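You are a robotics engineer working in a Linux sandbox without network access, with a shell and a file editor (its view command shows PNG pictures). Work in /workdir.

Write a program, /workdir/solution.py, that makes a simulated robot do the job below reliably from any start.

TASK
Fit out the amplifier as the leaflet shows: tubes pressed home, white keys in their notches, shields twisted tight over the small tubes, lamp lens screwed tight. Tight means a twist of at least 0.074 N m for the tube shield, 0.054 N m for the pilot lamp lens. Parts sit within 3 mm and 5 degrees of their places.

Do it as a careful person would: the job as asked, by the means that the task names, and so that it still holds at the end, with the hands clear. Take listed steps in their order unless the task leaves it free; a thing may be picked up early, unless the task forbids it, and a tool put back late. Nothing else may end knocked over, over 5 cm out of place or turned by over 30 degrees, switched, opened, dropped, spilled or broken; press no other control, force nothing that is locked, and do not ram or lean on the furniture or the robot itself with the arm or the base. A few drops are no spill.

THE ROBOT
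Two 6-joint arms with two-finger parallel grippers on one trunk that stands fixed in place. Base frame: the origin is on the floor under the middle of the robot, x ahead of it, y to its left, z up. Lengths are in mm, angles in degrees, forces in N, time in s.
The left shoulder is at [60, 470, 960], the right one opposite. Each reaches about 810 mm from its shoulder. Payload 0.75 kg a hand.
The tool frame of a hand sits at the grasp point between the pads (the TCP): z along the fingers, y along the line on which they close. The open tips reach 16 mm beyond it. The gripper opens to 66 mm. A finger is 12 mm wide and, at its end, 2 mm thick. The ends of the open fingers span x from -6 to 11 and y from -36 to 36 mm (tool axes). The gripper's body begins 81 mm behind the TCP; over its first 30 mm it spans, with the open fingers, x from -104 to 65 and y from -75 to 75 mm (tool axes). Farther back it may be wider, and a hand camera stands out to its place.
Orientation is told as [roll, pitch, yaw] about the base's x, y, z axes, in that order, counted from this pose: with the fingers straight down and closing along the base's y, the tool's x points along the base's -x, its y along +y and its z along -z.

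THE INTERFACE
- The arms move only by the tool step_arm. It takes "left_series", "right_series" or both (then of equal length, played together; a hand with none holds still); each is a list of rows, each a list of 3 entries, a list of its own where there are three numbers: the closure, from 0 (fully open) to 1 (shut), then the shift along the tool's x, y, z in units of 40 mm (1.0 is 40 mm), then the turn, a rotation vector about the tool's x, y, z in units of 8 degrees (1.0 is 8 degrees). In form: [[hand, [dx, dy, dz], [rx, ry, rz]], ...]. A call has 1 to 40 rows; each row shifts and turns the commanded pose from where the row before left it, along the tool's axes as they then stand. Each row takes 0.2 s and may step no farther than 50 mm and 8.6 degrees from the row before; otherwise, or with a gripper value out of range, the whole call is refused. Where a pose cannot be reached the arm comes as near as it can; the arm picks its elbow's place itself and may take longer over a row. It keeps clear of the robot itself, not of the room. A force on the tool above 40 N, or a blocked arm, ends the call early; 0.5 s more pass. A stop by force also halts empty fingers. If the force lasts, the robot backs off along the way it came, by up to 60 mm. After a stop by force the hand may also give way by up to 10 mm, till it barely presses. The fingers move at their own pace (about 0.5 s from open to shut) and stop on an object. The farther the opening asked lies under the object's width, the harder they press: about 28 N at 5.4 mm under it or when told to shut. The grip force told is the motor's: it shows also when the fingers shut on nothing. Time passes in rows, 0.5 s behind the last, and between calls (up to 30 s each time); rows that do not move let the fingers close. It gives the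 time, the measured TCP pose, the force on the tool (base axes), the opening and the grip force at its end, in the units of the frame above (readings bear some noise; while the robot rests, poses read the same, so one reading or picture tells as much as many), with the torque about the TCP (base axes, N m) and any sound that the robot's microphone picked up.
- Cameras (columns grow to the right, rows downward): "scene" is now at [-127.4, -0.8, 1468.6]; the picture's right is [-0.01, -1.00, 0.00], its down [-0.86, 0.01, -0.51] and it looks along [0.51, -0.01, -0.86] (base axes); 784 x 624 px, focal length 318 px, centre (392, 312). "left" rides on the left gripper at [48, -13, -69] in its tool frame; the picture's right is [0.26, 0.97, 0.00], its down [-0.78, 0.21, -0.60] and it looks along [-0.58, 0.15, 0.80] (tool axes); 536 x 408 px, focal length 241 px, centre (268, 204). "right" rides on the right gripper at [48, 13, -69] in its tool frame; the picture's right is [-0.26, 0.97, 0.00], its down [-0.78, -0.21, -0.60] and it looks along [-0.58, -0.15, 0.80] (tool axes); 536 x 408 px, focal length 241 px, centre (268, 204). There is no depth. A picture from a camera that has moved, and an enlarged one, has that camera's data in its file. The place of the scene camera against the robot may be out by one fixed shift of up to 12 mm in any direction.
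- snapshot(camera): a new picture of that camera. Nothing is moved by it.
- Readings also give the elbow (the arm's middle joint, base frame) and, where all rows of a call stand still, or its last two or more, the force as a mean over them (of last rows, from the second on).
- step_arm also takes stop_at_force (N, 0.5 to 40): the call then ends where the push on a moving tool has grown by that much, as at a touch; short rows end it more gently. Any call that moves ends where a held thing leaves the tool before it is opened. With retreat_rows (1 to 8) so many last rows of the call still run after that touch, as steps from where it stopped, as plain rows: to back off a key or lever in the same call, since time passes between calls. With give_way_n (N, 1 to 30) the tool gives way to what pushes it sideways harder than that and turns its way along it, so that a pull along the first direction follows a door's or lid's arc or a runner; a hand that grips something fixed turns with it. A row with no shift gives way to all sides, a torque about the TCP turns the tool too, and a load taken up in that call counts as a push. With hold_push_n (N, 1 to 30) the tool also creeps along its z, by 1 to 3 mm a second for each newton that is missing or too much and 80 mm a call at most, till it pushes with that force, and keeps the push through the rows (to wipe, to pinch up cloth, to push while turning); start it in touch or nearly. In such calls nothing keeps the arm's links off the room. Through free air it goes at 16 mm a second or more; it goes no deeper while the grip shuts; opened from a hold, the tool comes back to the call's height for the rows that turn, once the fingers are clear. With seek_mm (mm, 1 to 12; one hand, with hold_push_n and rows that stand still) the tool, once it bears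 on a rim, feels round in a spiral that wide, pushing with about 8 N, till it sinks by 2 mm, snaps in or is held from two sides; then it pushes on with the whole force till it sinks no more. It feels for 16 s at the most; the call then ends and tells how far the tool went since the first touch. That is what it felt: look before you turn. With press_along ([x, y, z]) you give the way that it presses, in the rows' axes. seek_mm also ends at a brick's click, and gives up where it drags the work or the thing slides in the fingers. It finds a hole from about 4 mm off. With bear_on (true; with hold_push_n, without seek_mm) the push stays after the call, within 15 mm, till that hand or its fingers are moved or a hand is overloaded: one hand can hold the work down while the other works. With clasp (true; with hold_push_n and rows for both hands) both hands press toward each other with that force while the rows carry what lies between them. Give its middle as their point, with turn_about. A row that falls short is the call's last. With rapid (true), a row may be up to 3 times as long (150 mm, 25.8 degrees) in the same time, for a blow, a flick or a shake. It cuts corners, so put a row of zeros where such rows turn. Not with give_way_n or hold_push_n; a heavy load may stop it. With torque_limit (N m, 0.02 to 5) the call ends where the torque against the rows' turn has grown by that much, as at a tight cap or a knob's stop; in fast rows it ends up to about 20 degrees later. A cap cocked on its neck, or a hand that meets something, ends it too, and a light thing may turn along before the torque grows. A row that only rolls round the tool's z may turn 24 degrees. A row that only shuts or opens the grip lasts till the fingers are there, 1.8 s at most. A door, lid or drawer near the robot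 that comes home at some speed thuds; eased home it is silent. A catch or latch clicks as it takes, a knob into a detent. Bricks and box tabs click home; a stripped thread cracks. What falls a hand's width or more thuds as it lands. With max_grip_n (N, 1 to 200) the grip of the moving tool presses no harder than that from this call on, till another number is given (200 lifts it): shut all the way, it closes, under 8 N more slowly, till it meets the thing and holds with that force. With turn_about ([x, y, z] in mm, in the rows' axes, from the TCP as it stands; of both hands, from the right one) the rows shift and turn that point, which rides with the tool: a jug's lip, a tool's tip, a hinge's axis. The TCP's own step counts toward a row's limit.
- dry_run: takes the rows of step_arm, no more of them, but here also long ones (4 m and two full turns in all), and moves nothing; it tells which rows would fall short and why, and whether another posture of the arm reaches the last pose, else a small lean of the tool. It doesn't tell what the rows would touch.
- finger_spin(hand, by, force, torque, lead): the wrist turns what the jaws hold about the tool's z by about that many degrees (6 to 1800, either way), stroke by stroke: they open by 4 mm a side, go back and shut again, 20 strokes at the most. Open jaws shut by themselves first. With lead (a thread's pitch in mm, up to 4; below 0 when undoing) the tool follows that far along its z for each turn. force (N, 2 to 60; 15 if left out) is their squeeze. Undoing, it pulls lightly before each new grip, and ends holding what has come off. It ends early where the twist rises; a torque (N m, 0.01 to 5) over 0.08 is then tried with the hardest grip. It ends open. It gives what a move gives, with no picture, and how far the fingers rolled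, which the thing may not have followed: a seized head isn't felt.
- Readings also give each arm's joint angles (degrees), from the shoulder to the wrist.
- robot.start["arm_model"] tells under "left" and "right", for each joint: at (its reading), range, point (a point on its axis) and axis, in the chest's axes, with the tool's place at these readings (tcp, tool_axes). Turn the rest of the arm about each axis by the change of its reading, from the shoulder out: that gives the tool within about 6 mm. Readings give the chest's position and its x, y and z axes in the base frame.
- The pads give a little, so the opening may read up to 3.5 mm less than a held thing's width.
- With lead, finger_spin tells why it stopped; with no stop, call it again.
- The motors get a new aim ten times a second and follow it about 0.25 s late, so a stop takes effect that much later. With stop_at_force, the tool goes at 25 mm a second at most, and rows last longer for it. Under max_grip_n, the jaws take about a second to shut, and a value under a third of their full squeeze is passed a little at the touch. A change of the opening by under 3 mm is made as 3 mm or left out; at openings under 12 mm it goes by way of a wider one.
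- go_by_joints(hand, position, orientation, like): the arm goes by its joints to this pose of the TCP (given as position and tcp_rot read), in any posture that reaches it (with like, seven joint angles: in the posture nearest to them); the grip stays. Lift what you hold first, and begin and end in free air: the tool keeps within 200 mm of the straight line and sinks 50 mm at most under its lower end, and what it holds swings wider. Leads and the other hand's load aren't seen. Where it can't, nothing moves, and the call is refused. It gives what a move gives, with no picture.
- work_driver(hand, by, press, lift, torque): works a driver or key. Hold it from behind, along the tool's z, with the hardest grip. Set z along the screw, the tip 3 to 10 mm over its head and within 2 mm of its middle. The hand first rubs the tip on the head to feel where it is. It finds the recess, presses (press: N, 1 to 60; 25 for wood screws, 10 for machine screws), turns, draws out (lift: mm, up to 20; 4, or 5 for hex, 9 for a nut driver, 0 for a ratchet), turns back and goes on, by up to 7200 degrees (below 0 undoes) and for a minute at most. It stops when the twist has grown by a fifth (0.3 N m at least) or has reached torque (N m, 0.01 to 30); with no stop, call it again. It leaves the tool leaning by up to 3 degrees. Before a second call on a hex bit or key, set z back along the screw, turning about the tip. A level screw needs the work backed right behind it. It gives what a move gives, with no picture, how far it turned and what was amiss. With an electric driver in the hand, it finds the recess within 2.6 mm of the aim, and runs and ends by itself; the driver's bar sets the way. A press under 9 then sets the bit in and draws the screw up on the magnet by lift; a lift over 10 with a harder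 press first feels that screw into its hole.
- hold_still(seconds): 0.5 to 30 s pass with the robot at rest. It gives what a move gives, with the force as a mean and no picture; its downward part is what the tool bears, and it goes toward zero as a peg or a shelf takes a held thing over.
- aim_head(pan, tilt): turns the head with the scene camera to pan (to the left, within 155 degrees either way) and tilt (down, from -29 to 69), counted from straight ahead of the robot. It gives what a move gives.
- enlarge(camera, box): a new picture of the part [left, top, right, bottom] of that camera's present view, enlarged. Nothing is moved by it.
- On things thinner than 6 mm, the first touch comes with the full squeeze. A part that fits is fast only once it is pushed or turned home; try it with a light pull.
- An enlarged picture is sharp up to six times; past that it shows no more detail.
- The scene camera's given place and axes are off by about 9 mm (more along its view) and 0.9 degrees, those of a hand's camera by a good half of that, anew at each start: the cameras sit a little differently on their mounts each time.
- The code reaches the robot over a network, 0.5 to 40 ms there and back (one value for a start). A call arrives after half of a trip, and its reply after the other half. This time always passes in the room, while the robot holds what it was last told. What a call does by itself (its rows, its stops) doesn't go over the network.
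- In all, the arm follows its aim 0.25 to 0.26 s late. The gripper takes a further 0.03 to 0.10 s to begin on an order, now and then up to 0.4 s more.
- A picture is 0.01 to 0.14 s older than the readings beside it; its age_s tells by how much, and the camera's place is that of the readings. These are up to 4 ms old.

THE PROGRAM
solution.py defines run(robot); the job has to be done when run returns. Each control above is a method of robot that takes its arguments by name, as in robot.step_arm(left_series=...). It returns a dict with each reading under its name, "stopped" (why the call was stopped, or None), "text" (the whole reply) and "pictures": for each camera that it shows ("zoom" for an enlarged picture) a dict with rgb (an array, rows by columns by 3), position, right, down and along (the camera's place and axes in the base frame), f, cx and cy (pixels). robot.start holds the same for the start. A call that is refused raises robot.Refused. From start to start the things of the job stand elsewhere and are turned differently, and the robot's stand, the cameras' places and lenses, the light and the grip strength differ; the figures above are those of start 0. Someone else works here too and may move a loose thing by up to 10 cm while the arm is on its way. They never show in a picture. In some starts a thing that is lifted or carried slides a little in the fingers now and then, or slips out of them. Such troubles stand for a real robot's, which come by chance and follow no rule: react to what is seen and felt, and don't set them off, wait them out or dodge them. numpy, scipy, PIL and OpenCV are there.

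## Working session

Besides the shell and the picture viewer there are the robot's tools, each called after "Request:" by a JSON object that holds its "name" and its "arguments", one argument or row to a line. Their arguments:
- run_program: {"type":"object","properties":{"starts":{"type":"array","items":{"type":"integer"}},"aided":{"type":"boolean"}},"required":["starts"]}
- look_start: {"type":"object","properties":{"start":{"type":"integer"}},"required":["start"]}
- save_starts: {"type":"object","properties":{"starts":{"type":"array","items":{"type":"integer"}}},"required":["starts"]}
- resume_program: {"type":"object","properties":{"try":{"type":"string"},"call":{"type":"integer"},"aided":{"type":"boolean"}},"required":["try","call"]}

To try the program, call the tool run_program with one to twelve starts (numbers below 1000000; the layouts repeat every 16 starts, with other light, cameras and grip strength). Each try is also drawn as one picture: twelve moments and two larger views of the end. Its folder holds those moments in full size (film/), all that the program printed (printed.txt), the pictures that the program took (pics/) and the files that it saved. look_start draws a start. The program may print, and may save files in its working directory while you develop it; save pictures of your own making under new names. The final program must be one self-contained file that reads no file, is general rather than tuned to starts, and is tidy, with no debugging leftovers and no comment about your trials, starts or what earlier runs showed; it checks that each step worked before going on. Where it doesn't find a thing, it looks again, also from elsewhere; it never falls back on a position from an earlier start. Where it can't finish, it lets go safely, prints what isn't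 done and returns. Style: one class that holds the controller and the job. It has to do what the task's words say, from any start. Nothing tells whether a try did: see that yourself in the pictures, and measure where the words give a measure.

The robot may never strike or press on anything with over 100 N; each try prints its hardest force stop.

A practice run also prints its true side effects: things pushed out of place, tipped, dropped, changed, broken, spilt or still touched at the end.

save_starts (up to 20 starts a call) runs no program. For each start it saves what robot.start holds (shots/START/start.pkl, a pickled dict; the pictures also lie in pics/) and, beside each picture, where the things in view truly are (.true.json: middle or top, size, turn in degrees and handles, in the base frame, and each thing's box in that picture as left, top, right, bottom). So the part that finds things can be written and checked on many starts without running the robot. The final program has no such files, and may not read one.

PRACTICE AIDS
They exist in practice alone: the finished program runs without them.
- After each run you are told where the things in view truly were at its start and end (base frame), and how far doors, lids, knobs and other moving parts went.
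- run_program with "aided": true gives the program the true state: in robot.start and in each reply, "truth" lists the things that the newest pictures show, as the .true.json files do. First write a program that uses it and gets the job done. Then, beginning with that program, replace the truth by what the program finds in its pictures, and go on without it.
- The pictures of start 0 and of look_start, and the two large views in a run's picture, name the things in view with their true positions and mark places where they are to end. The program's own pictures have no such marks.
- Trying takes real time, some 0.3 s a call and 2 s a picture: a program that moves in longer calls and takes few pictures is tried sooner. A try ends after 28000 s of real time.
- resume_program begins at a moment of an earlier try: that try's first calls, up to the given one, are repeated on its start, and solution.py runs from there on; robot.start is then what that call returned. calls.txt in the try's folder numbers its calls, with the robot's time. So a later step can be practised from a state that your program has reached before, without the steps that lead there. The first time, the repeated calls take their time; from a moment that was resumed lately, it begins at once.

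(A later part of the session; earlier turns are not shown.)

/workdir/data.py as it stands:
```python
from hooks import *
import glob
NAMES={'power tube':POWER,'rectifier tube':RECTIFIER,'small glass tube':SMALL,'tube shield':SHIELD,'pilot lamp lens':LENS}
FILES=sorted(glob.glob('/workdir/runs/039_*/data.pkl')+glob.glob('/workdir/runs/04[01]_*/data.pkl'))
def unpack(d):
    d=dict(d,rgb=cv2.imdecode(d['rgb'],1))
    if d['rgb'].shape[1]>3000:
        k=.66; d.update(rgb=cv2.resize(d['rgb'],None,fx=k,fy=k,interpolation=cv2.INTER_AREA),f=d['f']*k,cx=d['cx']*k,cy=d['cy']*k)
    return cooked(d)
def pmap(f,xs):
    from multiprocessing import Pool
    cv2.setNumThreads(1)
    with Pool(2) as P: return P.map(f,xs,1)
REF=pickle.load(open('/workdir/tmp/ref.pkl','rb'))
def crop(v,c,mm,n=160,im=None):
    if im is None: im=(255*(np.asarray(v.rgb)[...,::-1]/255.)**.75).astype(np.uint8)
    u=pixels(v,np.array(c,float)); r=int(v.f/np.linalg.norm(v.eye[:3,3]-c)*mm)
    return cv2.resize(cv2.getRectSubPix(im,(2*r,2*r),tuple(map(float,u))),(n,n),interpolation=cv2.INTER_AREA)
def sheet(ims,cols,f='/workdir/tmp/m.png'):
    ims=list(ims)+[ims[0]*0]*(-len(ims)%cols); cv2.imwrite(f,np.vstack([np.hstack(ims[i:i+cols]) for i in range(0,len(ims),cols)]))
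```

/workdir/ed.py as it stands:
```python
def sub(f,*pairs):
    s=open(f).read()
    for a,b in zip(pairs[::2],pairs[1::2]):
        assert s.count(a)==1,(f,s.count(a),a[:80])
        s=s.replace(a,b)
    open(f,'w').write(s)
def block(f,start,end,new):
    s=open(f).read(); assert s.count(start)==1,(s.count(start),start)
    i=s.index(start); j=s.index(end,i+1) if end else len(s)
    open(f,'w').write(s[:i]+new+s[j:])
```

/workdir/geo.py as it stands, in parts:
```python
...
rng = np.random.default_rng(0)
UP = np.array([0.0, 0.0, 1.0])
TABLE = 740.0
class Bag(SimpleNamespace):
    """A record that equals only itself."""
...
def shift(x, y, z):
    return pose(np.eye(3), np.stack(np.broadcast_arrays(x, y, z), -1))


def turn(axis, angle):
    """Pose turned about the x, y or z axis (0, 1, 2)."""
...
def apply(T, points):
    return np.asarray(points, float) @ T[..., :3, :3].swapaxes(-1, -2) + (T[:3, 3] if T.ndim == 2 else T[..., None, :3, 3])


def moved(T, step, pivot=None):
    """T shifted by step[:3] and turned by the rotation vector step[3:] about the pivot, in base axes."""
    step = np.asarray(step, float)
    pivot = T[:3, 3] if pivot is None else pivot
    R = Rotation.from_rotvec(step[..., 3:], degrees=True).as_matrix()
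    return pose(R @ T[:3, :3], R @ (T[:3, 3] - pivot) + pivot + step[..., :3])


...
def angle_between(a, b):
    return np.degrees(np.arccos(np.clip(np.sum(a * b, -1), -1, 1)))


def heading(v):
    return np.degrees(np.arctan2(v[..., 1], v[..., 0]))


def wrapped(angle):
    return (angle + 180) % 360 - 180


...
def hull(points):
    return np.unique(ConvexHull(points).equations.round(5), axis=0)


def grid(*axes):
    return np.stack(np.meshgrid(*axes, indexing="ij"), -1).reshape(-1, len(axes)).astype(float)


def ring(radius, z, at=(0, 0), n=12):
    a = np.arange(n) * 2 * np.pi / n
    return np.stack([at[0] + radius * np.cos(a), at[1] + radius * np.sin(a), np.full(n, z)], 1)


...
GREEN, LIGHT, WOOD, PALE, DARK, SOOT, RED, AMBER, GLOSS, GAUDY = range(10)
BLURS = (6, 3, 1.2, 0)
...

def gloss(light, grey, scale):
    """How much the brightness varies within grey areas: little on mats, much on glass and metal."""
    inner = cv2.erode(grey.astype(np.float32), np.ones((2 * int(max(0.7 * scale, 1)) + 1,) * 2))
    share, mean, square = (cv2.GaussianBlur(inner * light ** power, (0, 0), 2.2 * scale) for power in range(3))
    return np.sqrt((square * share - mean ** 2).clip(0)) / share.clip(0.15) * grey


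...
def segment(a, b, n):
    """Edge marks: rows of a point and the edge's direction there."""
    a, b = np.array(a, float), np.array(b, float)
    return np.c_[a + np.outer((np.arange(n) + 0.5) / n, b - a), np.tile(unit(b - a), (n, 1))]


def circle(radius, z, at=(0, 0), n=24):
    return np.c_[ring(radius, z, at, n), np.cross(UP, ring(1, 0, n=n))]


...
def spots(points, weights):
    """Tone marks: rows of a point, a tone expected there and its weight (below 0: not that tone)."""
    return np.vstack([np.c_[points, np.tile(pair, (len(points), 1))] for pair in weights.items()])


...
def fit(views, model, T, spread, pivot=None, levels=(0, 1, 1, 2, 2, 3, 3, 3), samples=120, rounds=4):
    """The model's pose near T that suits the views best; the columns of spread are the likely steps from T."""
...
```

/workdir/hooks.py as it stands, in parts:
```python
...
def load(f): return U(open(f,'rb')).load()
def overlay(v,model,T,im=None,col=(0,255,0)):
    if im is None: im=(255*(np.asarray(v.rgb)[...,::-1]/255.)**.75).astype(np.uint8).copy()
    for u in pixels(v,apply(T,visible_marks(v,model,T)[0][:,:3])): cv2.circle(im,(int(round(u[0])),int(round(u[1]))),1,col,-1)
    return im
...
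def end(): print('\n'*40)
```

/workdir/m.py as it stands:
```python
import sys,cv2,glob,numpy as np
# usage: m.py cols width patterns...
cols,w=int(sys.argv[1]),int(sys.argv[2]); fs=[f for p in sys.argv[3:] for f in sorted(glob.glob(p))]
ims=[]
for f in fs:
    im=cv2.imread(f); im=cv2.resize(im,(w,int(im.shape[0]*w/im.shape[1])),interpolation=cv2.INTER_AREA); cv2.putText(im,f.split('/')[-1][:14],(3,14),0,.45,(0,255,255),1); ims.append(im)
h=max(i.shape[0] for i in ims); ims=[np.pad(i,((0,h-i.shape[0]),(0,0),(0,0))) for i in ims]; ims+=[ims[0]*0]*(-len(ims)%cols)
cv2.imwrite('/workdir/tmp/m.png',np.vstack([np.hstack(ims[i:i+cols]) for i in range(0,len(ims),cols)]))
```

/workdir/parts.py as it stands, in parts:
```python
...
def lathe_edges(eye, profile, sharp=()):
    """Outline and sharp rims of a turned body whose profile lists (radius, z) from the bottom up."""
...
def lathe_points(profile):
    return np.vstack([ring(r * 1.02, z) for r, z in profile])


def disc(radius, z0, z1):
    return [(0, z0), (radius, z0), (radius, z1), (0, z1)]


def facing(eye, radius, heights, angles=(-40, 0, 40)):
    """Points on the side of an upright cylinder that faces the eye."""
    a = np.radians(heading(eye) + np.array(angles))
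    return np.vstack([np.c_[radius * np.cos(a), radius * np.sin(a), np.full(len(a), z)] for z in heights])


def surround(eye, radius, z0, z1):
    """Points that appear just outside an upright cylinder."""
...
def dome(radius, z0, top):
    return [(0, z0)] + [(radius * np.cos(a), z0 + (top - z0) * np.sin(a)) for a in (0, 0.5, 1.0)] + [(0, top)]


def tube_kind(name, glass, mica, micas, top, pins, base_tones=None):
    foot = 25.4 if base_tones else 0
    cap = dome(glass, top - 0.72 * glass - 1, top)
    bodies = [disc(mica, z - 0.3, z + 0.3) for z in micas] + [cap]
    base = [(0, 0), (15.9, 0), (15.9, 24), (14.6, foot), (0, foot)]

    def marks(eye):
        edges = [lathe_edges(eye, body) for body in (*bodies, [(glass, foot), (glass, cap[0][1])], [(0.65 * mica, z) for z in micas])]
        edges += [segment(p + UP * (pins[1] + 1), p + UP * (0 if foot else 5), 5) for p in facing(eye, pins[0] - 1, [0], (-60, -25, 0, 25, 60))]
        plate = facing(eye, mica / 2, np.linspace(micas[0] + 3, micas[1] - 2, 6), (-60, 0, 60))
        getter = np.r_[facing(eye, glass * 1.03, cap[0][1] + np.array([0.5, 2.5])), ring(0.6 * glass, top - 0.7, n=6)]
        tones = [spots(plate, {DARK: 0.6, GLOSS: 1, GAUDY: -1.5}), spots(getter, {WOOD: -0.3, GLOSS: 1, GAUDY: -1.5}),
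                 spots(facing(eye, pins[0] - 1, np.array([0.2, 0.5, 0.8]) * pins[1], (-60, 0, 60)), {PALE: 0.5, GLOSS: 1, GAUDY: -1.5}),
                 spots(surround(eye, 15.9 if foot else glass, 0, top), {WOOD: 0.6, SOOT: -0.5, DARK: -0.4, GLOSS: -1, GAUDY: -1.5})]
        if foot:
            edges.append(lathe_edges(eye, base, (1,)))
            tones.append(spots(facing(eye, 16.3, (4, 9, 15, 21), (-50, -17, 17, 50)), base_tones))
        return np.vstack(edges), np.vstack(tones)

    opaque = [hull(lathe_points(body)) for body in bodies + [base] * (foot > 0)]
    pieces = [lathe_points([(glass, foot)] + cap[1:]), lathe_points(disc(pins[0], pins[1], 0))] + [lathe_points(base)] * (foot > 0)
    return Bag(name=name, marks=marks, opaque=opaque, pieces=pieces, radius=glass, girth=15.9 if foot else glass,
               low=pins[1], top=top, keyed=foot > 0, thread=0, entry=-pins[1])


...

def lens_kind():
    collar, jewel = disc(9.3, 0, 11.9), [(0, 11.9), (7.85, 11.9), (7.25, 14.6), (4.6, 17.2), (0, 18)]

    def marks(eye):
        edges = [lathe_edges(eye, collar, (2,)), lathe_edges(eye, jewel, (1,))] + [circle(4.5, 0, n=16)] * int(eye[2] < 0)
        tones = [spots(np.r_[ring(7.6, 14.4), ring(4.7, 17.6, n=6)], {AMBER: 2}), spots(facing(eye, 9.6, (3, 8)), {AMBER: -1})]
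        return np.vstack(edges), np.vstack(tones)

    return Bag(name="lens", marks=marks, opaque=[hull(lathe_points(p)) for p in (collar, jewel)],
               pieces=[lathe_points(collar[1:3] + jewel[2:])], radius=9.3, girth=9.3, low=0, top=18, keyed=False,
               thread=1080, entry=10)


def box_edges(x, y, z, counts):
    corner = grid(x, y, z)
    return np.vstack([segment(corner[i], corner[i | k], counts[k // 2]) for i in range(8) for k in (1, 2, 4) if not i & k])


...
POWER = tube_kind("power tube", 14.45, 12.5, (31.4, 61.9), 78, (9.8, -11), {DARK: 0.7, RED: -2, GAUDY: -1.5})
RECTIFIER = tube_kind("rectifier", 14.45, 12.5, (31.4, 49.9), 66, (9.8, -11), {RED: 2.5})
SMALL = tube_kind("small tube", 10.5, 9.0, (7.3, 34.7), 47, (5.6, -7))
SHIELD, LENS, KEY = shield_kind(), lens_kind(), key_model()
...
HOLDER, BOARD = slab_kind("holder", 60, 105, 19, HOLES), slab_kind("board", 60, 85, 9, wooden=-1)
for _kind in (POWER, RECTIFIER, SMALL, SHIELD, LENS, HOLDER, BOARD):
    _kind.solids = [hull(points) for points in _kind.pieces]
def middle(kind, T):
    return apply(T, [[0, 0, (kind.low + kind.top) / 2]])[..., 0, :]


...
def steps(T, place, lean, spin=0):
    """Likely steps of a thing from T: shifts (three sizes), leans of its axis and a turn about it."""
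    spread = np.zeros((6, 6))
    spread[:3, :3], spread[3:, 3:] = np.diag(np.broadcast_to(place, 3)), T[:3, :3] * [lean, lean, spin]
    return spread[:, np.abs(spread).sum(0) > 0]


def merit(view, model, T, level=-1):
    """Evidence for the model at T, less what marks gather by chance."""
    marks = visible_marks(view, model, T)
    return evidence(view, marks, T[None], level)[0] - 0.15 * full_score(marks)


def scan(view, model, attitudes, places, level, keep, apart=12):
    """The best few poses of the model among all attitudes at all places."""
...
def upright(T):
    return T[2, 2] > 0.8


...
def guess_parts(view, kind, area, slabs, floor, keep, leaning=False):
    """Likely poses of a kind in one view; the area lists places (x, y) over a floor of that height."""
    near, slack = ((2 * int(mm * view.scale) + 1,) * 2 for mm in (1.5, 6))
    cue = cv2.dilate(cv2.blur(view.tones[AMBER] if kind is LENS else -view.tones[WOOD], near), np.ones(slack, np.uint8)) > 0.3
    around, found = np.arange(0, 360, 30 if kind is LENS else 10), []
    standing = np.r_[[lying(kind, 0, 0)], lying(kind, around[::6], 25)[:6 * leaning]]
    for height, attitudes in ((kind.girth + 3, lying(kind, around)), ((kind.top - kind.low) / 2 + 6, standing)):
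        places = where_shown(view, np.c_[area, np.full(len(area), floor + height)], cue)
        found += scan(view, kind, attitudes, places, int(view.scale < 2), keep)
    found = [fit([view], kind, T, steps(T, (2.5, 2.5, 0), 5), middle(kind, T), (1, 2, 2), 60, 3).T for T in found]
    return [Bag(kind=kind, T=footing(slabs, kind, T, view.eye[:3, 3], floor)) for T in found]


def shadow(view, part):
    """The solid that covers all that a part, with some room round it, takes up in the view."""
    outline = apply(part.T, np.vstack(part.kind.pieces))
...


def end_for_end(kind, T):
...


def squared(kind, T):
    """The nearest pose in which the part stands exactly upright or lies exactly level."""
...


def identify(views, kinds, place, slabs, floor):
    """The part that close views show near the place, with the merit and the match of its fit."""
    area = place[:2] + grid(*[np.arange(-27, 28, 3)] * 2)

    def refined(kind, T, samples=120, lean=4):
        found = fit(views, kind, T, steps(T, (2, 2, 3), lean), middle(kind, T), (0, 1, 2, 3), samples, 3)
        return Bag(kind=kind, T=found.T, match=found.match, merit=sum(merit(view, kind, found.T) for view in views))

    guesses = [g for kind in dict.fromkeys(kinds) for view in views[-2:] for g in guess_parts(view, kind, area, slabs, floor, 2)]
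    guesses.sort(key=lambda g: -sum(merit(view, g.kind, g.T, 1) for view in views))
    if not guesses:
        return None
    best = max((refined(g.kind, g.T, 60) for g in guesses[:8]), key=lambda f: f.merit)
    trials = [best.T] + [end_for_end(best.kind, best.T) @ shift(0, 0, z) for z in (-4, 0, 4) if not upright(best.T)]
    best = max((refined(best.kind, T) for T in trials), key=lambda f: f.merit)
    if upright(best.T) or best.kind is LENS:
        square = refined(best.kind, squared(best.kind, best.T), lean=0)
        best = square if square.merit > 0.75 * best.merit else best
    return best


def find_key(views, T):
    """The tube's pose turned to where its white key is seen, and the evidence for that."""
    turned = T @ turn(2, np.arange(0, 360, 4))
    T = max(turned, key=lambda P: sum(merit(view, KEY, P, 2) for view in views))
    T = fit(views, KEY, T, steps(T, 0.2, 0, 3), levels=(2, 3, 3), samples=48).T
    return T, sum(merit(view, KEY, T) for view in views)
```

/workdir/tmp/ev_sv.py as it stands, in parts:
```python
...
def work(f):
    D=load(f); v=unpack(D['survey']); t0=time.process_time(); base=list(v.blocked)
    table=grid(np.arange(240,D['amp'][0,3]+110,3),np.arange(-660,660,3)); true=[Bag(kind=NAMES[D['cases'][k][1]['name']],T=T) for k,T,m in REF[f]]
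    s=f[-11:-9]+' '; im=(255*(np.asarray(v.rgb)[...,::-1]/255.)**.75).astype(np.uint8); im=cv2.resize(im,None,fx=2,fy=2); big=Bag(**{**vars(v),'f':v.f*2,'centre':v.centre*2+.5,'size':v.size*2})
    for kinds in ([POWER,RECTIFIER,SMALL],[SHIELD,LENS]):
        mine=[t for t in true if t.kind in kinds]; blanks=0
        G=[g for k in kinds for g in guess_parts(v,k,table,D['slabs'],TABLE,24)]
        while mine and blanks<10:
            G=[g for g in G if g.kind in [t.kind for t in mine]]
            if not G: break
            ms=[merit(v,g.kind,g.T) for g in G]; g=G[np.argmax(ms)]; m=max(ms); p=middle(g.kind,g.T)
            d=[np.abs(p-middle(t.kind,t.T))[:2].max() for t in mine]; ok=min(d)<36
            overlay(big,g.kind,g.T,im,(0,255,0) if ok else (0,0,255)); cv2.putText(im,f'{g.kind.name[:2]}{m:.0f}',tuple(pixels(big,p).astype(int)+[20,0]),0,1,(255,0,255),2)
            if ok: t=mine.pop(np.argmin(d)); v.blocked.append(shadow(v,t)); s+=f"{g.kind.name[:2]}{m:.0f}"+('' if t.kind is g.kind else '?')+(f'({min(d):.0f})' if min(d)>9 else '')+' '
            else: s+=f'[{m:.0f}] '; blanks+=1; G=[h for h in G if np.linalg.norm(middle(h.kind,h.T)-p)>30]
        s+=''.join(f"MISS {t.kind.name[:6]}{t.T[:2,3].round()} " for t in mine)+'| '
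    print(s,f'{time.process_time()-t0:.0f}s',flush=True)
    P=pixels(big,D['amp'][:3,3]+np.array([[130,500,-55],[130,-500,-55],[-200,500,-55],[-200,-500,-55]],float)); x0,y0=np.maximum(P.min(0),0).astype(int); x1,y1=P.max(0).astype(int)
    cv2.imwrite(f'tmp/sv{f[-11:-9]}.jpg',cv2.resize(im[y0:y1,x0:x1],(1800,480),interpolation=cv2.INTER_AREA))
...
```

```bash
cd /workdir && python - <<'E'
from ed import *
block('parts.py','def identify(','def find_key','''def identify(views, place, slabs, floor):
    """The part that close views show near the place, with its merit per view and its lead over the pose turned end for end."""
    area = place[:2] + grid(*[np.arange(-45, 46, 3)] * 2)

    def refined(kind, T, samples=120, lean=4):
        T = fit(views, kind, T, steps(T, (2, 2, 3), lean), middle(kind, T), (0, 1, 2, 3), samples, 3).T
        return Bag(kind=kind, T=T, merit=np.mean([merit(view, kind, T) for view in views]))

    def best_of(fits):
        return max(fits, key=lambda f: f.merit)

    guesses = [g for kind in PARTS for view in views[-2:] for g in guess_parts(view, kind, area, slabs, floor, 2, True)]
    guesses.sort(key=lambda g: -sum(merit(view, g.kind, g.T, 1) for view in views))
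    if not guesses:
        return None
    best = best_of(refined(g.kind, g.T, 60) for g in guesses[:10] + [g for g in guesses if g.kind is LENS][:2])
    best, lead = best_of([best, refined(best.kind, best.T)]), np.inf
    if not upright(best.T):
        other = best_of(refined(best.kind, end_for_end(best.kind, best.T) @ shift(0, 0, z)) for z in (-4, 0, 4))
        best, lead = best_of([best, other]), abs(best.merit - other.merit)
    if upright(best.T) or best.kind is LENS:
        square = refined(best.kind, squared(best.kind, best.T), lean=0)
        best = square if square.merit > 0.75 * best.merit else best
    best.lead = lead
    return best


''')
sub('parts.py','for _kind in (POWER, RECTIFIER, SMALL, SHIELD, LENS, HOLDER, BOARD):','PARTS = [POWER, RECTIFIER, SMALL, SHIELD, LENS]\nfor _kind in (*PARTS, HOLDER, BOARD):')
E
cat > tmp/ev_id.py <<'E'
from data import *
def work(f):
    D=load(f); ref={k:(Bag(kind=NAMES[D['cases'][k][1]['name']],T=T),m) for k,T,m in REF[f]}; n=f[-11:-9]; out=[]
    bad=[middle(t.kind,t.T) for t,m in ref.values() if m<.25]
    for k,(place,t,vs) in enumerate(D['cases']):
        if len(vs)<2 or (k in ref and ref[k][1]<.25) or any(np.linalg.norm(b-place)<110 for b in bad): continue
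        if only and (n+'_'+str(k)) not in only: continue
        views=[unpack(d) for d in vs[:2]]; t0=time.process_time()
        for v in views: v.blocked+=[shadow(v,p) for j,(p,m) in ref.items() if j!=k and (t is None or (p.kind.keyed and not ref[k][0].kind.keyed) or (j<k and p.kind.keyed==ref[k][0].kind.keyed))]
        r=identify(views,place,D['slabs'],TABLE); dt=time.process_time()-t0
        if r is None: out.append((n,k,'none' if t is None else 'MISS',0,0,0,0,dt)); continue
        c=middle(r.kind,r.T); p=min((p for p,m in ref.values()),key=lambda p:np.linalg.norm(middle(p.kind,p.T)-c)); d=np.linalg.norm(middle(p.kind,p.T)-c); a=angle_between(p.T[:3,2],r.T[:3,2])
        tag='false' if t is None else 'ok' if p.kind is r.kind and d<2.5 and a<8 else 'BAD'
        out.append((n,k,tag,r.kind.name[:5]+('^' if upright(r.T) else ''),r.merit,r.lead,(round(d,1),round(a),p is ref.get(k,[0])[0]),dt))
        if tag=='BAD' or (tag=='false' and r.merit>35) or only: cv2.imwrite(f'tmp/id/{n}_{k}.png',np.hstack([crop(v,c,60,260,overlay(v,r.kind,r.T)) for v in views]))
    return out
only=sys.argv[1:]
os.system('rm -rf tmp/id; mkdir tmp/id')
R=sum(pmap(work,[f for f in FILES if not only or any(o[:2]==f[-11:-9] for o in only)]),[])
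print('time',np.mean([r[-1] for r in R]).round(1))
for kind in sorted({r[3] for r in R if r[3]}):
    ok=[r for r in R if r[2]=='ok' and r[3]==kind]; fa=[r for r in R if r[2]=='false' and r[3]==kind]
    print(kind,len(ok),'merit',np.sort([r[4] for r in ok])[:6].round(),np.median([r[4] for r in ok] or [0]).round(),'lead',np.sort([r[5] for r in ok])[:6].round(),'false',len(fa),np.sort([r[4] for r in fa])[::-1][:6].round())
for r in R:
    if r[2] in('BAD','MISS') or (r[2]=='ok' and not r[6][2]) or only: print(r[:4],round(r[4]),round(min(r[5],99)),r[6])
E
sed -i 's/^PYTHONPATH/OMP_NUM_THREADS=1 OPENBLAS_NUM_THREADS=1 PYTHONPATH/' py; time timeout 570 ./py tmp/ev_id.py
```

```text
time 3.7
lens 1 merit [23.] 23.0 lead [18.] false 0 []
lens^ 11 merit [41. 41. 44. 45. 45. 50.] 50.0 lead [inf inf inf inf inf inf] false 0 []
power 6 merit [57. 65. 65. 70. 79. 88.] 68.0 lead [34. 37. 43. 46. 47. 56.] false 5 [50. 24. 21. 16.  9.]
power^ 19 merit [63. 69. 72. 74. 75. 77.] 80.0 lead [inf inf inf inf inf inf] false 2 [6. 4.]
recti 5 merit [62. 76. 77. 83. 98.] 77.0 lead [ 77.  89.  98. 100. 114.] false 0 []
recti^ 8 merit [74. 76. 76. 78. 81. 83.] 80.0 lead [inf inf inf inf inf inf] false 10 [18. 18. 16. 16. 14. 13.]
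shiel 48 merit [50. 57. 60. 65. 67. 67.] 79.0 lead [3. 4. 6. 8. 8. 9.] false 38 [32. 29. 22. 21. 20. 19.]
shiel^ 0 merit [] 0.0 lead [] false 2 [13.  7.]
small 29 merit [46. 48. 49. 49. 53. 54.] 60.0 lead [15. 18. 20. 21. 21. 21.] false 28 [20. 18. 18. 18. 16. 14.]
small^ 15 merit [53. 59. 61. 61. 61. 64.] 68.0 lead [inf inf inf inf inf inf] false 8 [21. 20. 15. 15. 14. 10.]
('34', 10, 'ok', 'shiel') 68 17 (np.float64(1.0), 0, False)
('38', 10, 'ok', 'shiel') 73 12 (np.float64(0.8), 0, False)
('39', 0, 'ok', 'small^') 71 99 (np.float64(0.5), 1, False)
('40', 8, 'ok', 'shiel') 87 18 (np.float64(0.2), 0, False)
('40', 11, 'BAD', 'shiel') 51 5 (np.float64(3.5), 3, True)
('41', 11, 'BAD', 'shiel') 84 16 (np.float64(3.0), 0, True)
('42', 10, 'BAD', 'shiel') 37 5 (np.float64(2.6), 3, True)
('42', 11, 'BAD', 'shiel') 62 1 (np.float64(2.5), 1, True)
('43', 8, 'ok', 'shiel') 71 10 (np.float64(2.3), 0, False)
('44', 0, 'ok', 'small^') 73 99 (np.float64(0.6), 1, False)
('47', 12, 'ok', 'shiel') 68 13 (np.float64(0.4), 0, False)
real	7m56.621s
user	14m54.165s
sys	0m0.519s
```

```bash
cd /workdir && python m.py 3 520 'tmp/id/*.png'
```

```text
(no output)
```

View /workdir/tmp/m.png

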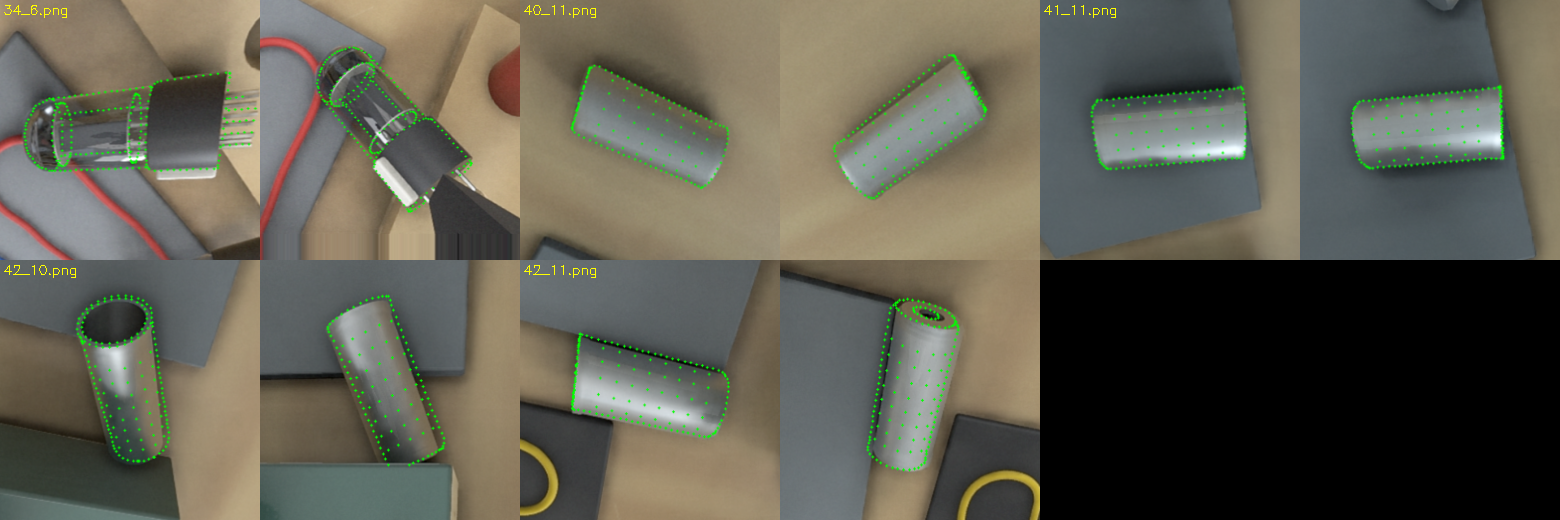

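```bash
cd /workdir && python - <<'E'
from ed import *
block('parts.py','def tube_kind(','def lens_kind','''def part_kind(marks, opaque, **facts):
    """A kind of part. Its rough model has more marks, which help to recognise it but would bias a fine fit."""
    def model(rough):
        return Bag(marks=lambda eye: [np.vstack(rows) for rows in marks(eye, rough)], opaque=opaque)

    return Bag(**vars(model(False)), rough=model(True), **facts)


def tube_kind(name, glass, mica, micas, top, pins, base_tones=None):
    foot, girth = (25.4, 15.9) if base_tones else (0, glass)
    cap = dome(glass, top - 0.72 * glass - 1, top)
    bodies = [disc(mica, z - 0.3, z + 0.3) for z in micas] + [cap]
    base = [(0, 0), (girth, 0), (girth, 24), (14.6, foot), (0, foot)]

    def marks(eye, rough):
        edges = [lathe_edges(eye, body) for body in bodies] + [lathe_edges(eye, [(glass, foot), (glass, cap[0][1])])]
        edges += [segment(p + UP * (pins[1] + 1), p + UP * (0 if foot else 5), 5) for p in facing(eye, pins[0] - 1, [0], (-60, -25, 0, 25, 60))]
        plate = facing(eye, mica / 2, np.linspace(micas[0] + 3, micas[1] - 2, 6), (-60, 0, 60))
        getter, outside = facing(eye, glass * 1.03, cap[0][1] + np.array([0.5, 2.5])), surround(eye, girth, 0, top)
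        tones = [spots(plate, {SOOT: 0.3, DARK: 0.4}), spots(getter, {WOOD: -0.6}), spots(outside, {SOOT: -0.6, DARK: -0.4})]
        if foot:
            edges.append(lathe_edges(eye, base, (1,)))
            tones.append(spots(facing(eye, girth + 0.4, (4, 9, 15, 21), (-50, -17, 17, 50)), base_tones))
        if rough:
            legs = facing(eye, pins[0] - 1, np.array([0.2, 0.5, 0.8]) * pins[1], (-60, 0, 60))
            edges.append(lathe_edges(eye, [(0.65 * mica, z) for z in micas]))
            tones += [spots(np.r_[plate, getter, ring(0.6 * glass, top - 0.7, n=6), legs], {GLOSS: 1, GAUDY: -1.5}),
                      spots(legs, {PALE: 0.5}), spots(outside, {WOOD: 0.6, GLOSS: -1, GAUDY: -1.5})]
        return edges, tones

    opaque = [hull(lathe_points(body)) for body in bodies + [base] * (foot > 0)]
    pieces = [lathe_points([(glass, foot)] + cap[1:]), lathe_points(disc(pins[0], pins[1], 0))] + [lathe_points(base)] * (foot > 0)
    return part_kind(marks, opaque, name=name, pieces=pieces, radius=glass, girth=girth, low=pins[1], top=top,
                     keyed=foot > 0, thread=0, entry=-pins[1])


def shield_kind():
    can = [(0, 0), (13.6, 0), (13.2, 3.4), (13.2, 58), (11.5, 60), (0, 60)]

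    def marks(eye, rough):
        skin, outside = facing(eye, 13.7, np.linspace(5, 55, 7)), surround(eye, 13.4, 0, 60)
        edges, tones = [lathe_edges(eye, can, (1, 4))], [spots(skin, {PALE: 0.4}), spots(outside, {PALE: -0.7})]
        for radius, z, count in [(11.85, -0.1, 28)] * int(eye[2] < 0) + [(4.9, 60.1, 16)] * int(eye[2] > 60):
            edges.append(circle(radius, z, n=count))
            tones.append(spots(ring(radius / 2, z, n=count // 4), {DARK: 1.2}))
        if rough:
            edges += [segment(p + 6 * UP, p + 54 * UP, 8) for p in facing(eye, 13.5, [0], (-50, -25, 0, 25, 50))]
            tones += [spots(skin, {LIGHT: 0.5, GLOSS: 0.4, GAUDY: -1.5}), spots(outside, {LIGHT: -0.9, GAUDY: -2})]
        return edges, tones

    return part_kind(marks, [hull(lathe_points(can)) + [0, 0, 0, 0.3]], name="shield", pieces=[lathe_points(can)],
                     radius=13.2, girth=13.4, low=0, top=60, keyed=False, thread=90, entry=57)


''')
block('parts.py','    def marks(eye):\n        edges = [lathe_edges(eye, collar','def box_edges','''    def marks(eye, rough):
        edges = [lathe_edges(eye, collar, (2,)), lathe_edges(eye, jewel, (1,))] + [circle(4.5, 0, n=16)] * int(eye[2] < 0)
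        amber = spots(np.r_[ring(7.6, 14.4), ring(4.7, 17.6, n=6)], {AMBER: 2 + rough})
        return edges * (1 + rough), [amber, spots(facing(eye, 9.6, (3, 8)), {AMBER: -1})]

    return part_kind(marks, [hull(lathe_points(p)) for p in (collar, jewel)], name="lens", pieces=[lathe_points(collar[1:3] + jewel[2:])],
                     radius=9.3, girth=9.3, low=0, top=18, keyed=False, thread=1080, entry=10)


''')
sub('parts.py','found += scan(view, kind, attitudes','found += scan(view, kind.rough, attitudes','found = [fit([view], kind, T, steps(T, (2.5, 2.5, 0), 5)','found = [fit([view], kind.rough, T, steps(T, (2.5, 2.5, 0), 5)')
block('parts.py','    def refined(kind, T, samples','def find_key','''    def refined(kind, T, samples=120, lean=4):
        T = fit(views, kind, T, steps(T, (2, 2, 3), lean), middle(kind, T), (0, 1, 2, 3), samples, 3).T
        return Bag(kind=kind, T=T, fine=np.mean([merit(view, kind, T) for view in views]),
                   merit=np.mean([merit(view, kind.rough, T) for view in views]))

    def best_of(fits):
        return max(fits, key=lambda f: f.fine + f.merit / 2)

    guesses = [g for kind in PARTS for view in views[-2:] for g in guess_parts(view, kind, area, slabs, floor, 2, True)]
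    guesses.sort(key=lambda g: -sum(merit(view, g.kind.rough, g.T, 1) for view in views))
    if not guesses:
        return None
    best = best_of(refined(g.kind, g.T, 60) for g in guesses[:10] + [g for g in guesses if g.kind is LENS][:2])
    best, lead = best_of([best, refined(best.kind, best.T)]), np.inf
    if not upright(best.T):
        other = best_of(refined(best.kind, end_for_end(best.kind, best.T) @ shift(0, 0, z)) for z in (-4, 0, 4))
        best, lead = best_of([best, other]), abs(best.fine - other.fine) * len(views)
    if upright(best.T) or best.kind is LENS:
        square = refined(best.kind, squared(best.kind, best.T), lean=0)
        best = square if square.fine > 0.75 * best.fine else best
    best.lead = lead
    return best


''')
E
sed -i 's/merit(v,g.kind,g.T)/merit(v,g.kind.rough,g.T)/' tmp/ev_sv.py
python - <<'E'
from ed import *
sub('/workdir/tmp/ev_id.py',"        if only and","        if t is None and k%3: continue\n        if only and","d<2.5 and a<8","d<2 and a<6")
E
time timeout 570 ./py tmp/ev_id.py;  python m.py 3 520 'tmp/id/*.png'
```

```text
time 3.8
lens 1 merit [40.] 40.0 lead [35.] false 0 []
lens^ 11 merit [75. 76. 82. 83. 86. 95.] 95.0 lead [inf inf inf inf inf inf] false 0 []
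power 7 merit [66. 67. 67. 74. 78. 84.] 74.0 lead [55. 62. 72. 78. 88. 89.] false 3 [50.  7.  4.]
power^ 19 merit [57. 64. 68. 71. 74. 75.] 78.0 lead [inf inf inf inf inf inf] false 0 []
recti 5 merit [ 65.  79.  79.  85. 100.] 79.0 lead [134. 159. 170. 173. 194.] false 1 [14.]
recti^ 7 merit [72. 74. 78. 80. 82. 87.] 80.0 lead [inf inf inf inf inf inf] false 3 [15. 15.  4.]
shiel 42 merit [52. 56. 58. 60. 62. 66.] 79.0 lead [11. 12. 15. 17. 18. 20.] false 11 [36. 31. 25. 24. 20. 20.]
small 28 merit [49. 49. 53. 54. 55. 57.] 63.0 lead [29. 33. 37. 38. 39. 41.] false 13 [20. 20. 19. 14. 14. 13.]
small^ 14 merit [47. 53. 54. 56. 58. 61.] 61.0 lead [inf inf inf inf inf inf] false 1 [20.]
('33', 6, 'BAD', 'small') 56 31 (np.float64(2.9), 3, True)
('34', 9, 'BAD', 'shiel') 67 18 (np.float64(3.0), 5, True)
('34', 10, 'ok', 'shiel') 69 35 (np.float64(1.0), 0, False)
('35', 12, 'BAD', 'shiel') 39 4 (np.float64(3.3), 2, True)
('37', 14, 'BAD', 'lens^') 96 99 (np.float64(0.5), 6, True)
('38', 10, 'ok', 'shiel') 74 26 (np.float64(0.7), 0, False)
('39', 0, 'ok', 'small^') 73 99 (np.float64(0.7), 1, False)
('40', 10, 'BAD', 'shiel') 63 10 (np.float64(2.7), 1, True)
('40', 11, 'BAD', 'shiel') 52 13 (np.float64(2.2), 3, True)
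('41', 10, 'BAD', 'shiel') 52 8 (np.float64(3.1), 3, True)
('41', 11, 'BAD', 'shiel') 85 34 (np.float64(2.9), 0, True)
('43', 8, 'BAD', 'lens^') 104 99 (np.float64(1.1), 7, True)
('43', 11, 'BAD', 'shiel') 77 23 (np.float64(2.4), 1, True)
('43', 13, 'BAD', 'shiel') 64 4 (np.float64(3.7), 2, True)
('46', 7, 'BAD', 'recti^') 74 99 (np.float64(2.5), 1, True)
real	6m13.625s
user	11m34.465s
sys	0m0.366s
```

View /workdir/tmp/m.png

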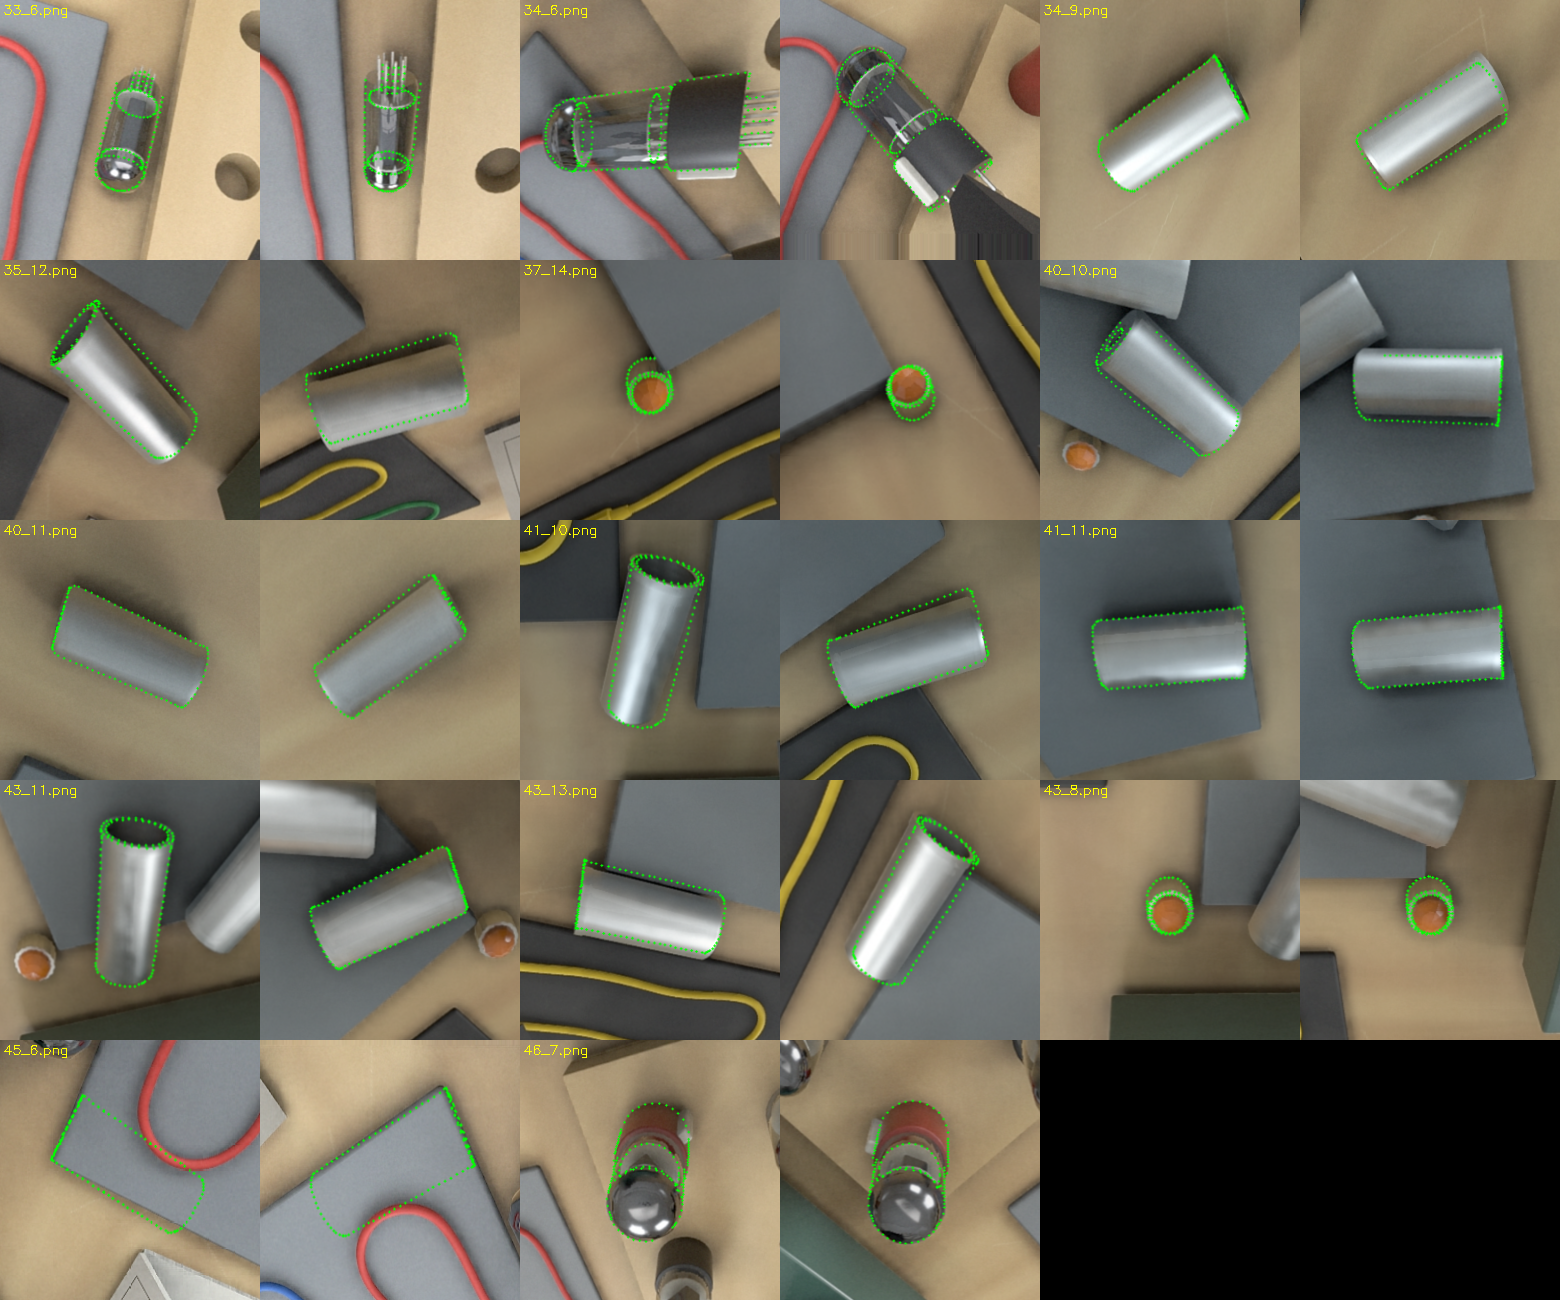

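```bash
cd /workdir && cat > tmp/ev_fit.py <<'E'
from data import *
import geo
old=geo.edge_maps
def gated(sig,gain):
  def edge_maps(rgb):
    gx, gy = cv2.Sobel(rgb, -1, 1, 0, scale=1 / 8), cv2.Sobel(rgb, -1, 0, 1, scale=1 / 8)
    xx, yy, xy = (gx * gx).mean(2), (gy * gy).mean(2), (gx * gy).mean(2)
    edge = np.dstack([xx - yy, 2 * xy]) / (cv2.dilate(xx + yy, np.ones((3, 3))) + (1.5 + 0.012 * rgb.mean(2)) ** 2)[..., None]
    ramp = sum((g * cv2.GaussianBlur(g, (0, 0), sig)).mean(2) for g in (gx, gy)) / (xx + yy + 0.1)
    steps = edge * (gain*(1 - ramp)).clip(0, 1.3)[..., None]
    return [cv2.GaussianBlur(steps if b>2 else edge, (0, 0), b) * float(np.hypot(b / 1.2, 1)) ** 0.75 if b else edge for b in BLURS]
  return edge_maps
V=[('old',old,(0,1,2,3)),('old1',old,(1,1,2,3)),('g2.5',gated(2.5,3),(0,1,2,3)),('g2.5/1',gated(2.5,3),(1,1,2,3)),('g4',gated(4,2),(0,1,2,3))]
def work(f):
    D=load(f); out=[]
    for k,T,m in REF[f]:
        place,t,vs=D['cases'][k]; kind=NAMES[t['name']]
        if m<.25 or (kind is not SHIELD and k%2): continue
        c=middle(kind,T); Ts=[moved(T,np.r_[rng.normal(size=2)*2,0,rng.normal(size=3)*1],c) for _ in range(4)]; r=[]
        for name,em,lv in V:
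            geo.edge_maps=em; views=[unpack(d) for d in vs[:2]]; e=[]
            for i,P in enumerate(Ts):
                if i<2: g=fit(views,kind,P,steps(P,(2,2,3),4),middle(kind,P),lv,120,3)
                else: g=fit([views[i-2]],kind,P,steps(P,(3,3,.5),.7),middle(kind,P),lv)
                e.append(np.linalg.norm((middle(kind,g.T)-c)[:2]))
            r.append(e)
        out.append((kind.name,np.array(r)))
    return out
R=sum(pmap(work,FILES[7:]),[])
for kind in sorted({r[0] for r in R}):
    E=np.array([r[1] for r in R if r[0]==kind]); print(kind,len(E))
    for i,v in enumerate(V): print('   ',v[0].ljust(7),'two',np.percentile(E[:,i,:2],[50,90,100]).round(1),'one',np.percentile(E[:,i,2:],[50,90,100]).round(1))
E
time ./py tmp/ev_fit.py
```

```text
lens 5
    old     two [0.4 0.9 0.9] one [0.2 1.  1.1]
    old1    two [0.4 1.  1.1] one [0.2 1.  1.2]
    g2.5    two [0.4 0.9 0.9] one [0.3 1.  1.1]
    g2.5/1  two [0.4 0.9 1.1] one [0.3 1.  1.1]
    g4      two [0.5 1.  1.2] one [0.3 1.  1.2]
power tube 11
    old     two [0.2 0.6 0.8] one [0.4 0.9 1.3]
    old1    two [0.2 0.7 0.8] one [0.5 0.9 1.3]
    g2.5    two [0.2 0.7 0.8] one [0.4 1.  1.5]
    g2.5/1  two [0.3 0.6 0.8] one [0.4 1.  1.3]
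    g4      two [0.3 0.7 0.8] one [0.4 0.9 1.3]
rectifier 3
    old     two [0.2 0.4 0.4] one [0.4 1.  1.1]
    old1    two [0.2 0.4 0.4] one [0.5 1.1 1.4]
    g2.5    two [0.2 0.3 0.4] one [0.4 1.  1.1]
    g2.5/1  two [0.1 0.2 0.3] one [0.4 1.1 1.2]
    g4      two [0.2 0.3 0.3] one [0.4 1.  1.1]
shield 27
    old     two [0.3 1.6 3.5] one [0.4 2.9 4.3]
    old1    two [0.3 1.5 3.5] one [0.4 2.7 4.2]
    g2.5    two [0.3 1.  1.5] one [0.3 0.8 2. ]
    g2.5/1  two [0.3 1.  1.5] one [0.3 0.8 2.2]
    g4      two [0.3 1.3 1.5] one [0.3 1.  2.5]
small tube 15
    old     two [0.2 0.5 1.1] one [0.5 1.  1.4]
    old1    two [0.2 0.5 1.1] one [0.4 0.9 1.3]
    g2.5    two [0.2 0.5 1.1] one [0.4 1.  1.3]
    g2.5/1  two [0.2 0.5 1.1] one [0.4 1.  1.3]
    g4      two [0.2 0.4 1.1] one [0.4 1.  1.3]
real	0m37.626s
user	1m9.212s
sys	0m0.380s
```

```bash
cd /workdir && python - <<'E'
from ed import *
block('geo.py','def edge_maps(','def gloss(','''def edge_maps(rgb):
    """The direction (as a doubled angle) and the clearness of edges, at several blurs; the wide blurs leave shading out."""
    gx, gy = cv2.Sobel(rgb, -1, 1, 0, scale=1 / 8), cv2.Sobel(rgb, -1, 0, 1, scale=1 / 8)
    xx, yy, xy = (gx * gx).mean(2), (gy * gy).mean(2), (gx * gy).mean(2)
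    edge = np.dstack([xx - yy, 2 * xy]) / (cv2.dilate(xx + yy, np.ones((3, 3))) + (1.5 + 0.012 * rgb.mean(2)) ** 2)[..., None]
    shading = sum((g * cv2.GaussianBlur(g, (0, 0), 2.5)).mean(2) for g in (gx, gy)) / (xx + yy + 0.1)
    crisp = edge * (3 - 3 * shading).clip(0, 1.3)[..., None]
    return [cv2.GaussianBlur(crisp if b > 2 else edge, (0, 0), b) * float(np.hypot(b / 1.2, 1)) ** 0.75 if b else edge for b in BLURS]


''')
E
cat > tmp/ev_key.py <<'E'
from data import *
def work(f):
    D=load(f); out=[]
    for k,T,m in REF[f]:
        place,t,vs=D['cases'][k]; kind=NAMES[t['name']]
        if m<.25 or not kind.keyed or t['tilt']>10: continue
        views=[unpack(d) for d in vs]; T=squared(kind,T); T=shift(*T[:3,3])
        T=fit(views[:2],kind,T,steps(T,(1,1,1),0),middle(kind,T),(1,2,3)).T
        A=np.arange(0,360,4); M=np.array([[merit(v,KEY,T@turn(2,a),2) for a in A] for v in views]); s=''
        for n in range(2,len(views)+1):
            P,sup=find_key(views[:n],T); m=M[:n].sum(0); a=heading(P[:3,0]); other=m[np.abs(wrapped(A-a))>25].max()
            s+=f'  {wrapped(a-t["yaw"]):5.0f} s{sup:3.0f} o{other:3.0f}'
        out.append(f[-11:-9]+' '+kind.name[:2]+s)
    return out
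print('\n'.join(sum(pmap(work,FILES),[])))
E
./py tmp/ev_key.py
```

```text
32 po    131 s 10 o  1    131 s 12 o -4    128 s 14 o -4    129 s 18 o -5
32 po     -0 s 28 o 12      1 s 50 o 10      2 s 27 o 10      1 s 17 o  6
33 po      4 s 18 o  5     88 s  2 o -1     88 s  1 o -2     88 s  1 o-14
34 po    129 s  6 o  5     -4 s 14 o  4     -4 s 10 o-11     -4 s  8 o -8
34 re     -1 s 14 o  9    161 s 17 o 10    161 s 16 o  4     -0 s 29 o 13
35 po    133 s 17 o  7    133 s 16 o  1     -0 s 21 o 10    149 s 24 o  6
35 po     -1 s 29 o  6      0 s 48 o  5      0 s 81 o  1      1 s 81 o  1
37 po     64 s  8 o  6    -62 s -5 o -6    -62 s -5 o -6     -0 s  7 o-11
37 re    -54 s 12 o  8     -1 s 26 o  8     -1 s 38 o  8     -1 s 39 o  6
38 po    -60 s  4 o  2    145 s  0 o -1    141 s  7 o -1    136 s -3 o -6
38 po      0 s 21 o  4      0 s 37 o  3     -0 s 31 o  0     -0 s 63 o -2
39 po    129 s  9 o  7    129 s  8 o  3      0 s 16 o  4    116 s  7 o -2
36 po     -1 s 10 o  4     -1 s 12 o  2     -1 s  8 o-11     -1 s 12 o-12
36 po     -2 s 31 o 12     -2 s 49 o  8     -2 s 42 o 11     -1 s 71 o 12
36 re     -1 s 18 o  2     -1 s 20 o  7     -1 s 42 o  7     -1 s 32 o  4
40 po    154 s  5 o -2    158 s  5 o -6    158 s  6 o -7    159 s  5 o-11
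40 po      0 s 36 o  6     -0 s 27 o  5     -6 s 15 o  4     -0 s 18 o  1
40 re   -133 s  7 o  2     85 s -1 o -3     85 s -1 o -1     85 s -1 o -5
41 po    147 s 13 o  3    145 s 13 o -3    151 s 11 o  0      3 s 13 o-14
41 po      1 s 30 o  8     -1 s 75 o  4     -1 s 76 o-11     -1 s 87 o-11
41 re     -1 s 27 o  4     -1 s 25 o  4     -1 s 30 o  1     -1 s 24 o  1
42 po     -1 s 38 o  5     -1 s 61 o  4     -1 s 58 o -9     -1 s 62 o-10
42 re     -2 s 21 o  3     -2 s 17 o  5     -2 s 25 o  7      3 s 11 o  7
43 po     -1 s 17 o  6     -1 s 18 o -0     -0 s 14 o -2     -0 s 45 o-20
43 po     -0 s 54 o  4     -0 s 49 o  1     -0 s 38 o -2     -0 s 56 o -3
44 po     -1 s 25 o 10     -0 s 44 o  4      0 s 39 o -4     -0 s 38 o-11
44 re     -1 s 24 o  3     -1 s 29 o  3     -0 s 24 o  5     -0 s 38 o  1
45 re     -1 s 27 o  3     -1 s 24 o -1     -0 s 33 o  0     -1 s 25 o -5
46 po     -1 s 33 o 11     -2 s 52 o 10     -2 s 49 o -2     -2 s 47 o -3
46 re     -2 s 23 o  5     -2 s 21 o  1    120 s -0 o -2     -2 s 19 o -3
47 po     -1 s 36 o  7     -1 s 58 o  6     -1 s 52 o  8     -1 s 59 o  8
```

```bash
cd /workdir && cat > tmp/a.py <<'E'
from data import *
ims=[]
for n,kk in (('32',1),('35',3),('38',1),('40',1),('40',7),('41',3),('46',7)):
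    f=[f for f in FILES if f[-11:-9]==n][0]; D=load(f)
    for k,T,m in REF[f]:
        if k!=kk: continue
        place,t,vs=D['cases'][k]; kind=NAMES[t['name']]; views=[unpack(d) for d in vs]; T=squared(kind,T); T=shift(*T[:3,3])
        T=fit(views[:2],kind,T,steps(T,(1,1,1),0),middle(kind,T),(1,2,3)).T@turn(2,t['yaw'])
        for v in views:
            im=crop(v,apply(T,12*UP),36,250,overlay(v,KEY,T)); cv2.putText(im,f'{n} {merit(v,KEY,T):.0f}',(3,14),0,.5,(0,255,255),1); ims.append(im)
sheet(ims,5)
E
./py tmp/a.py
```

```text
(no output)
```

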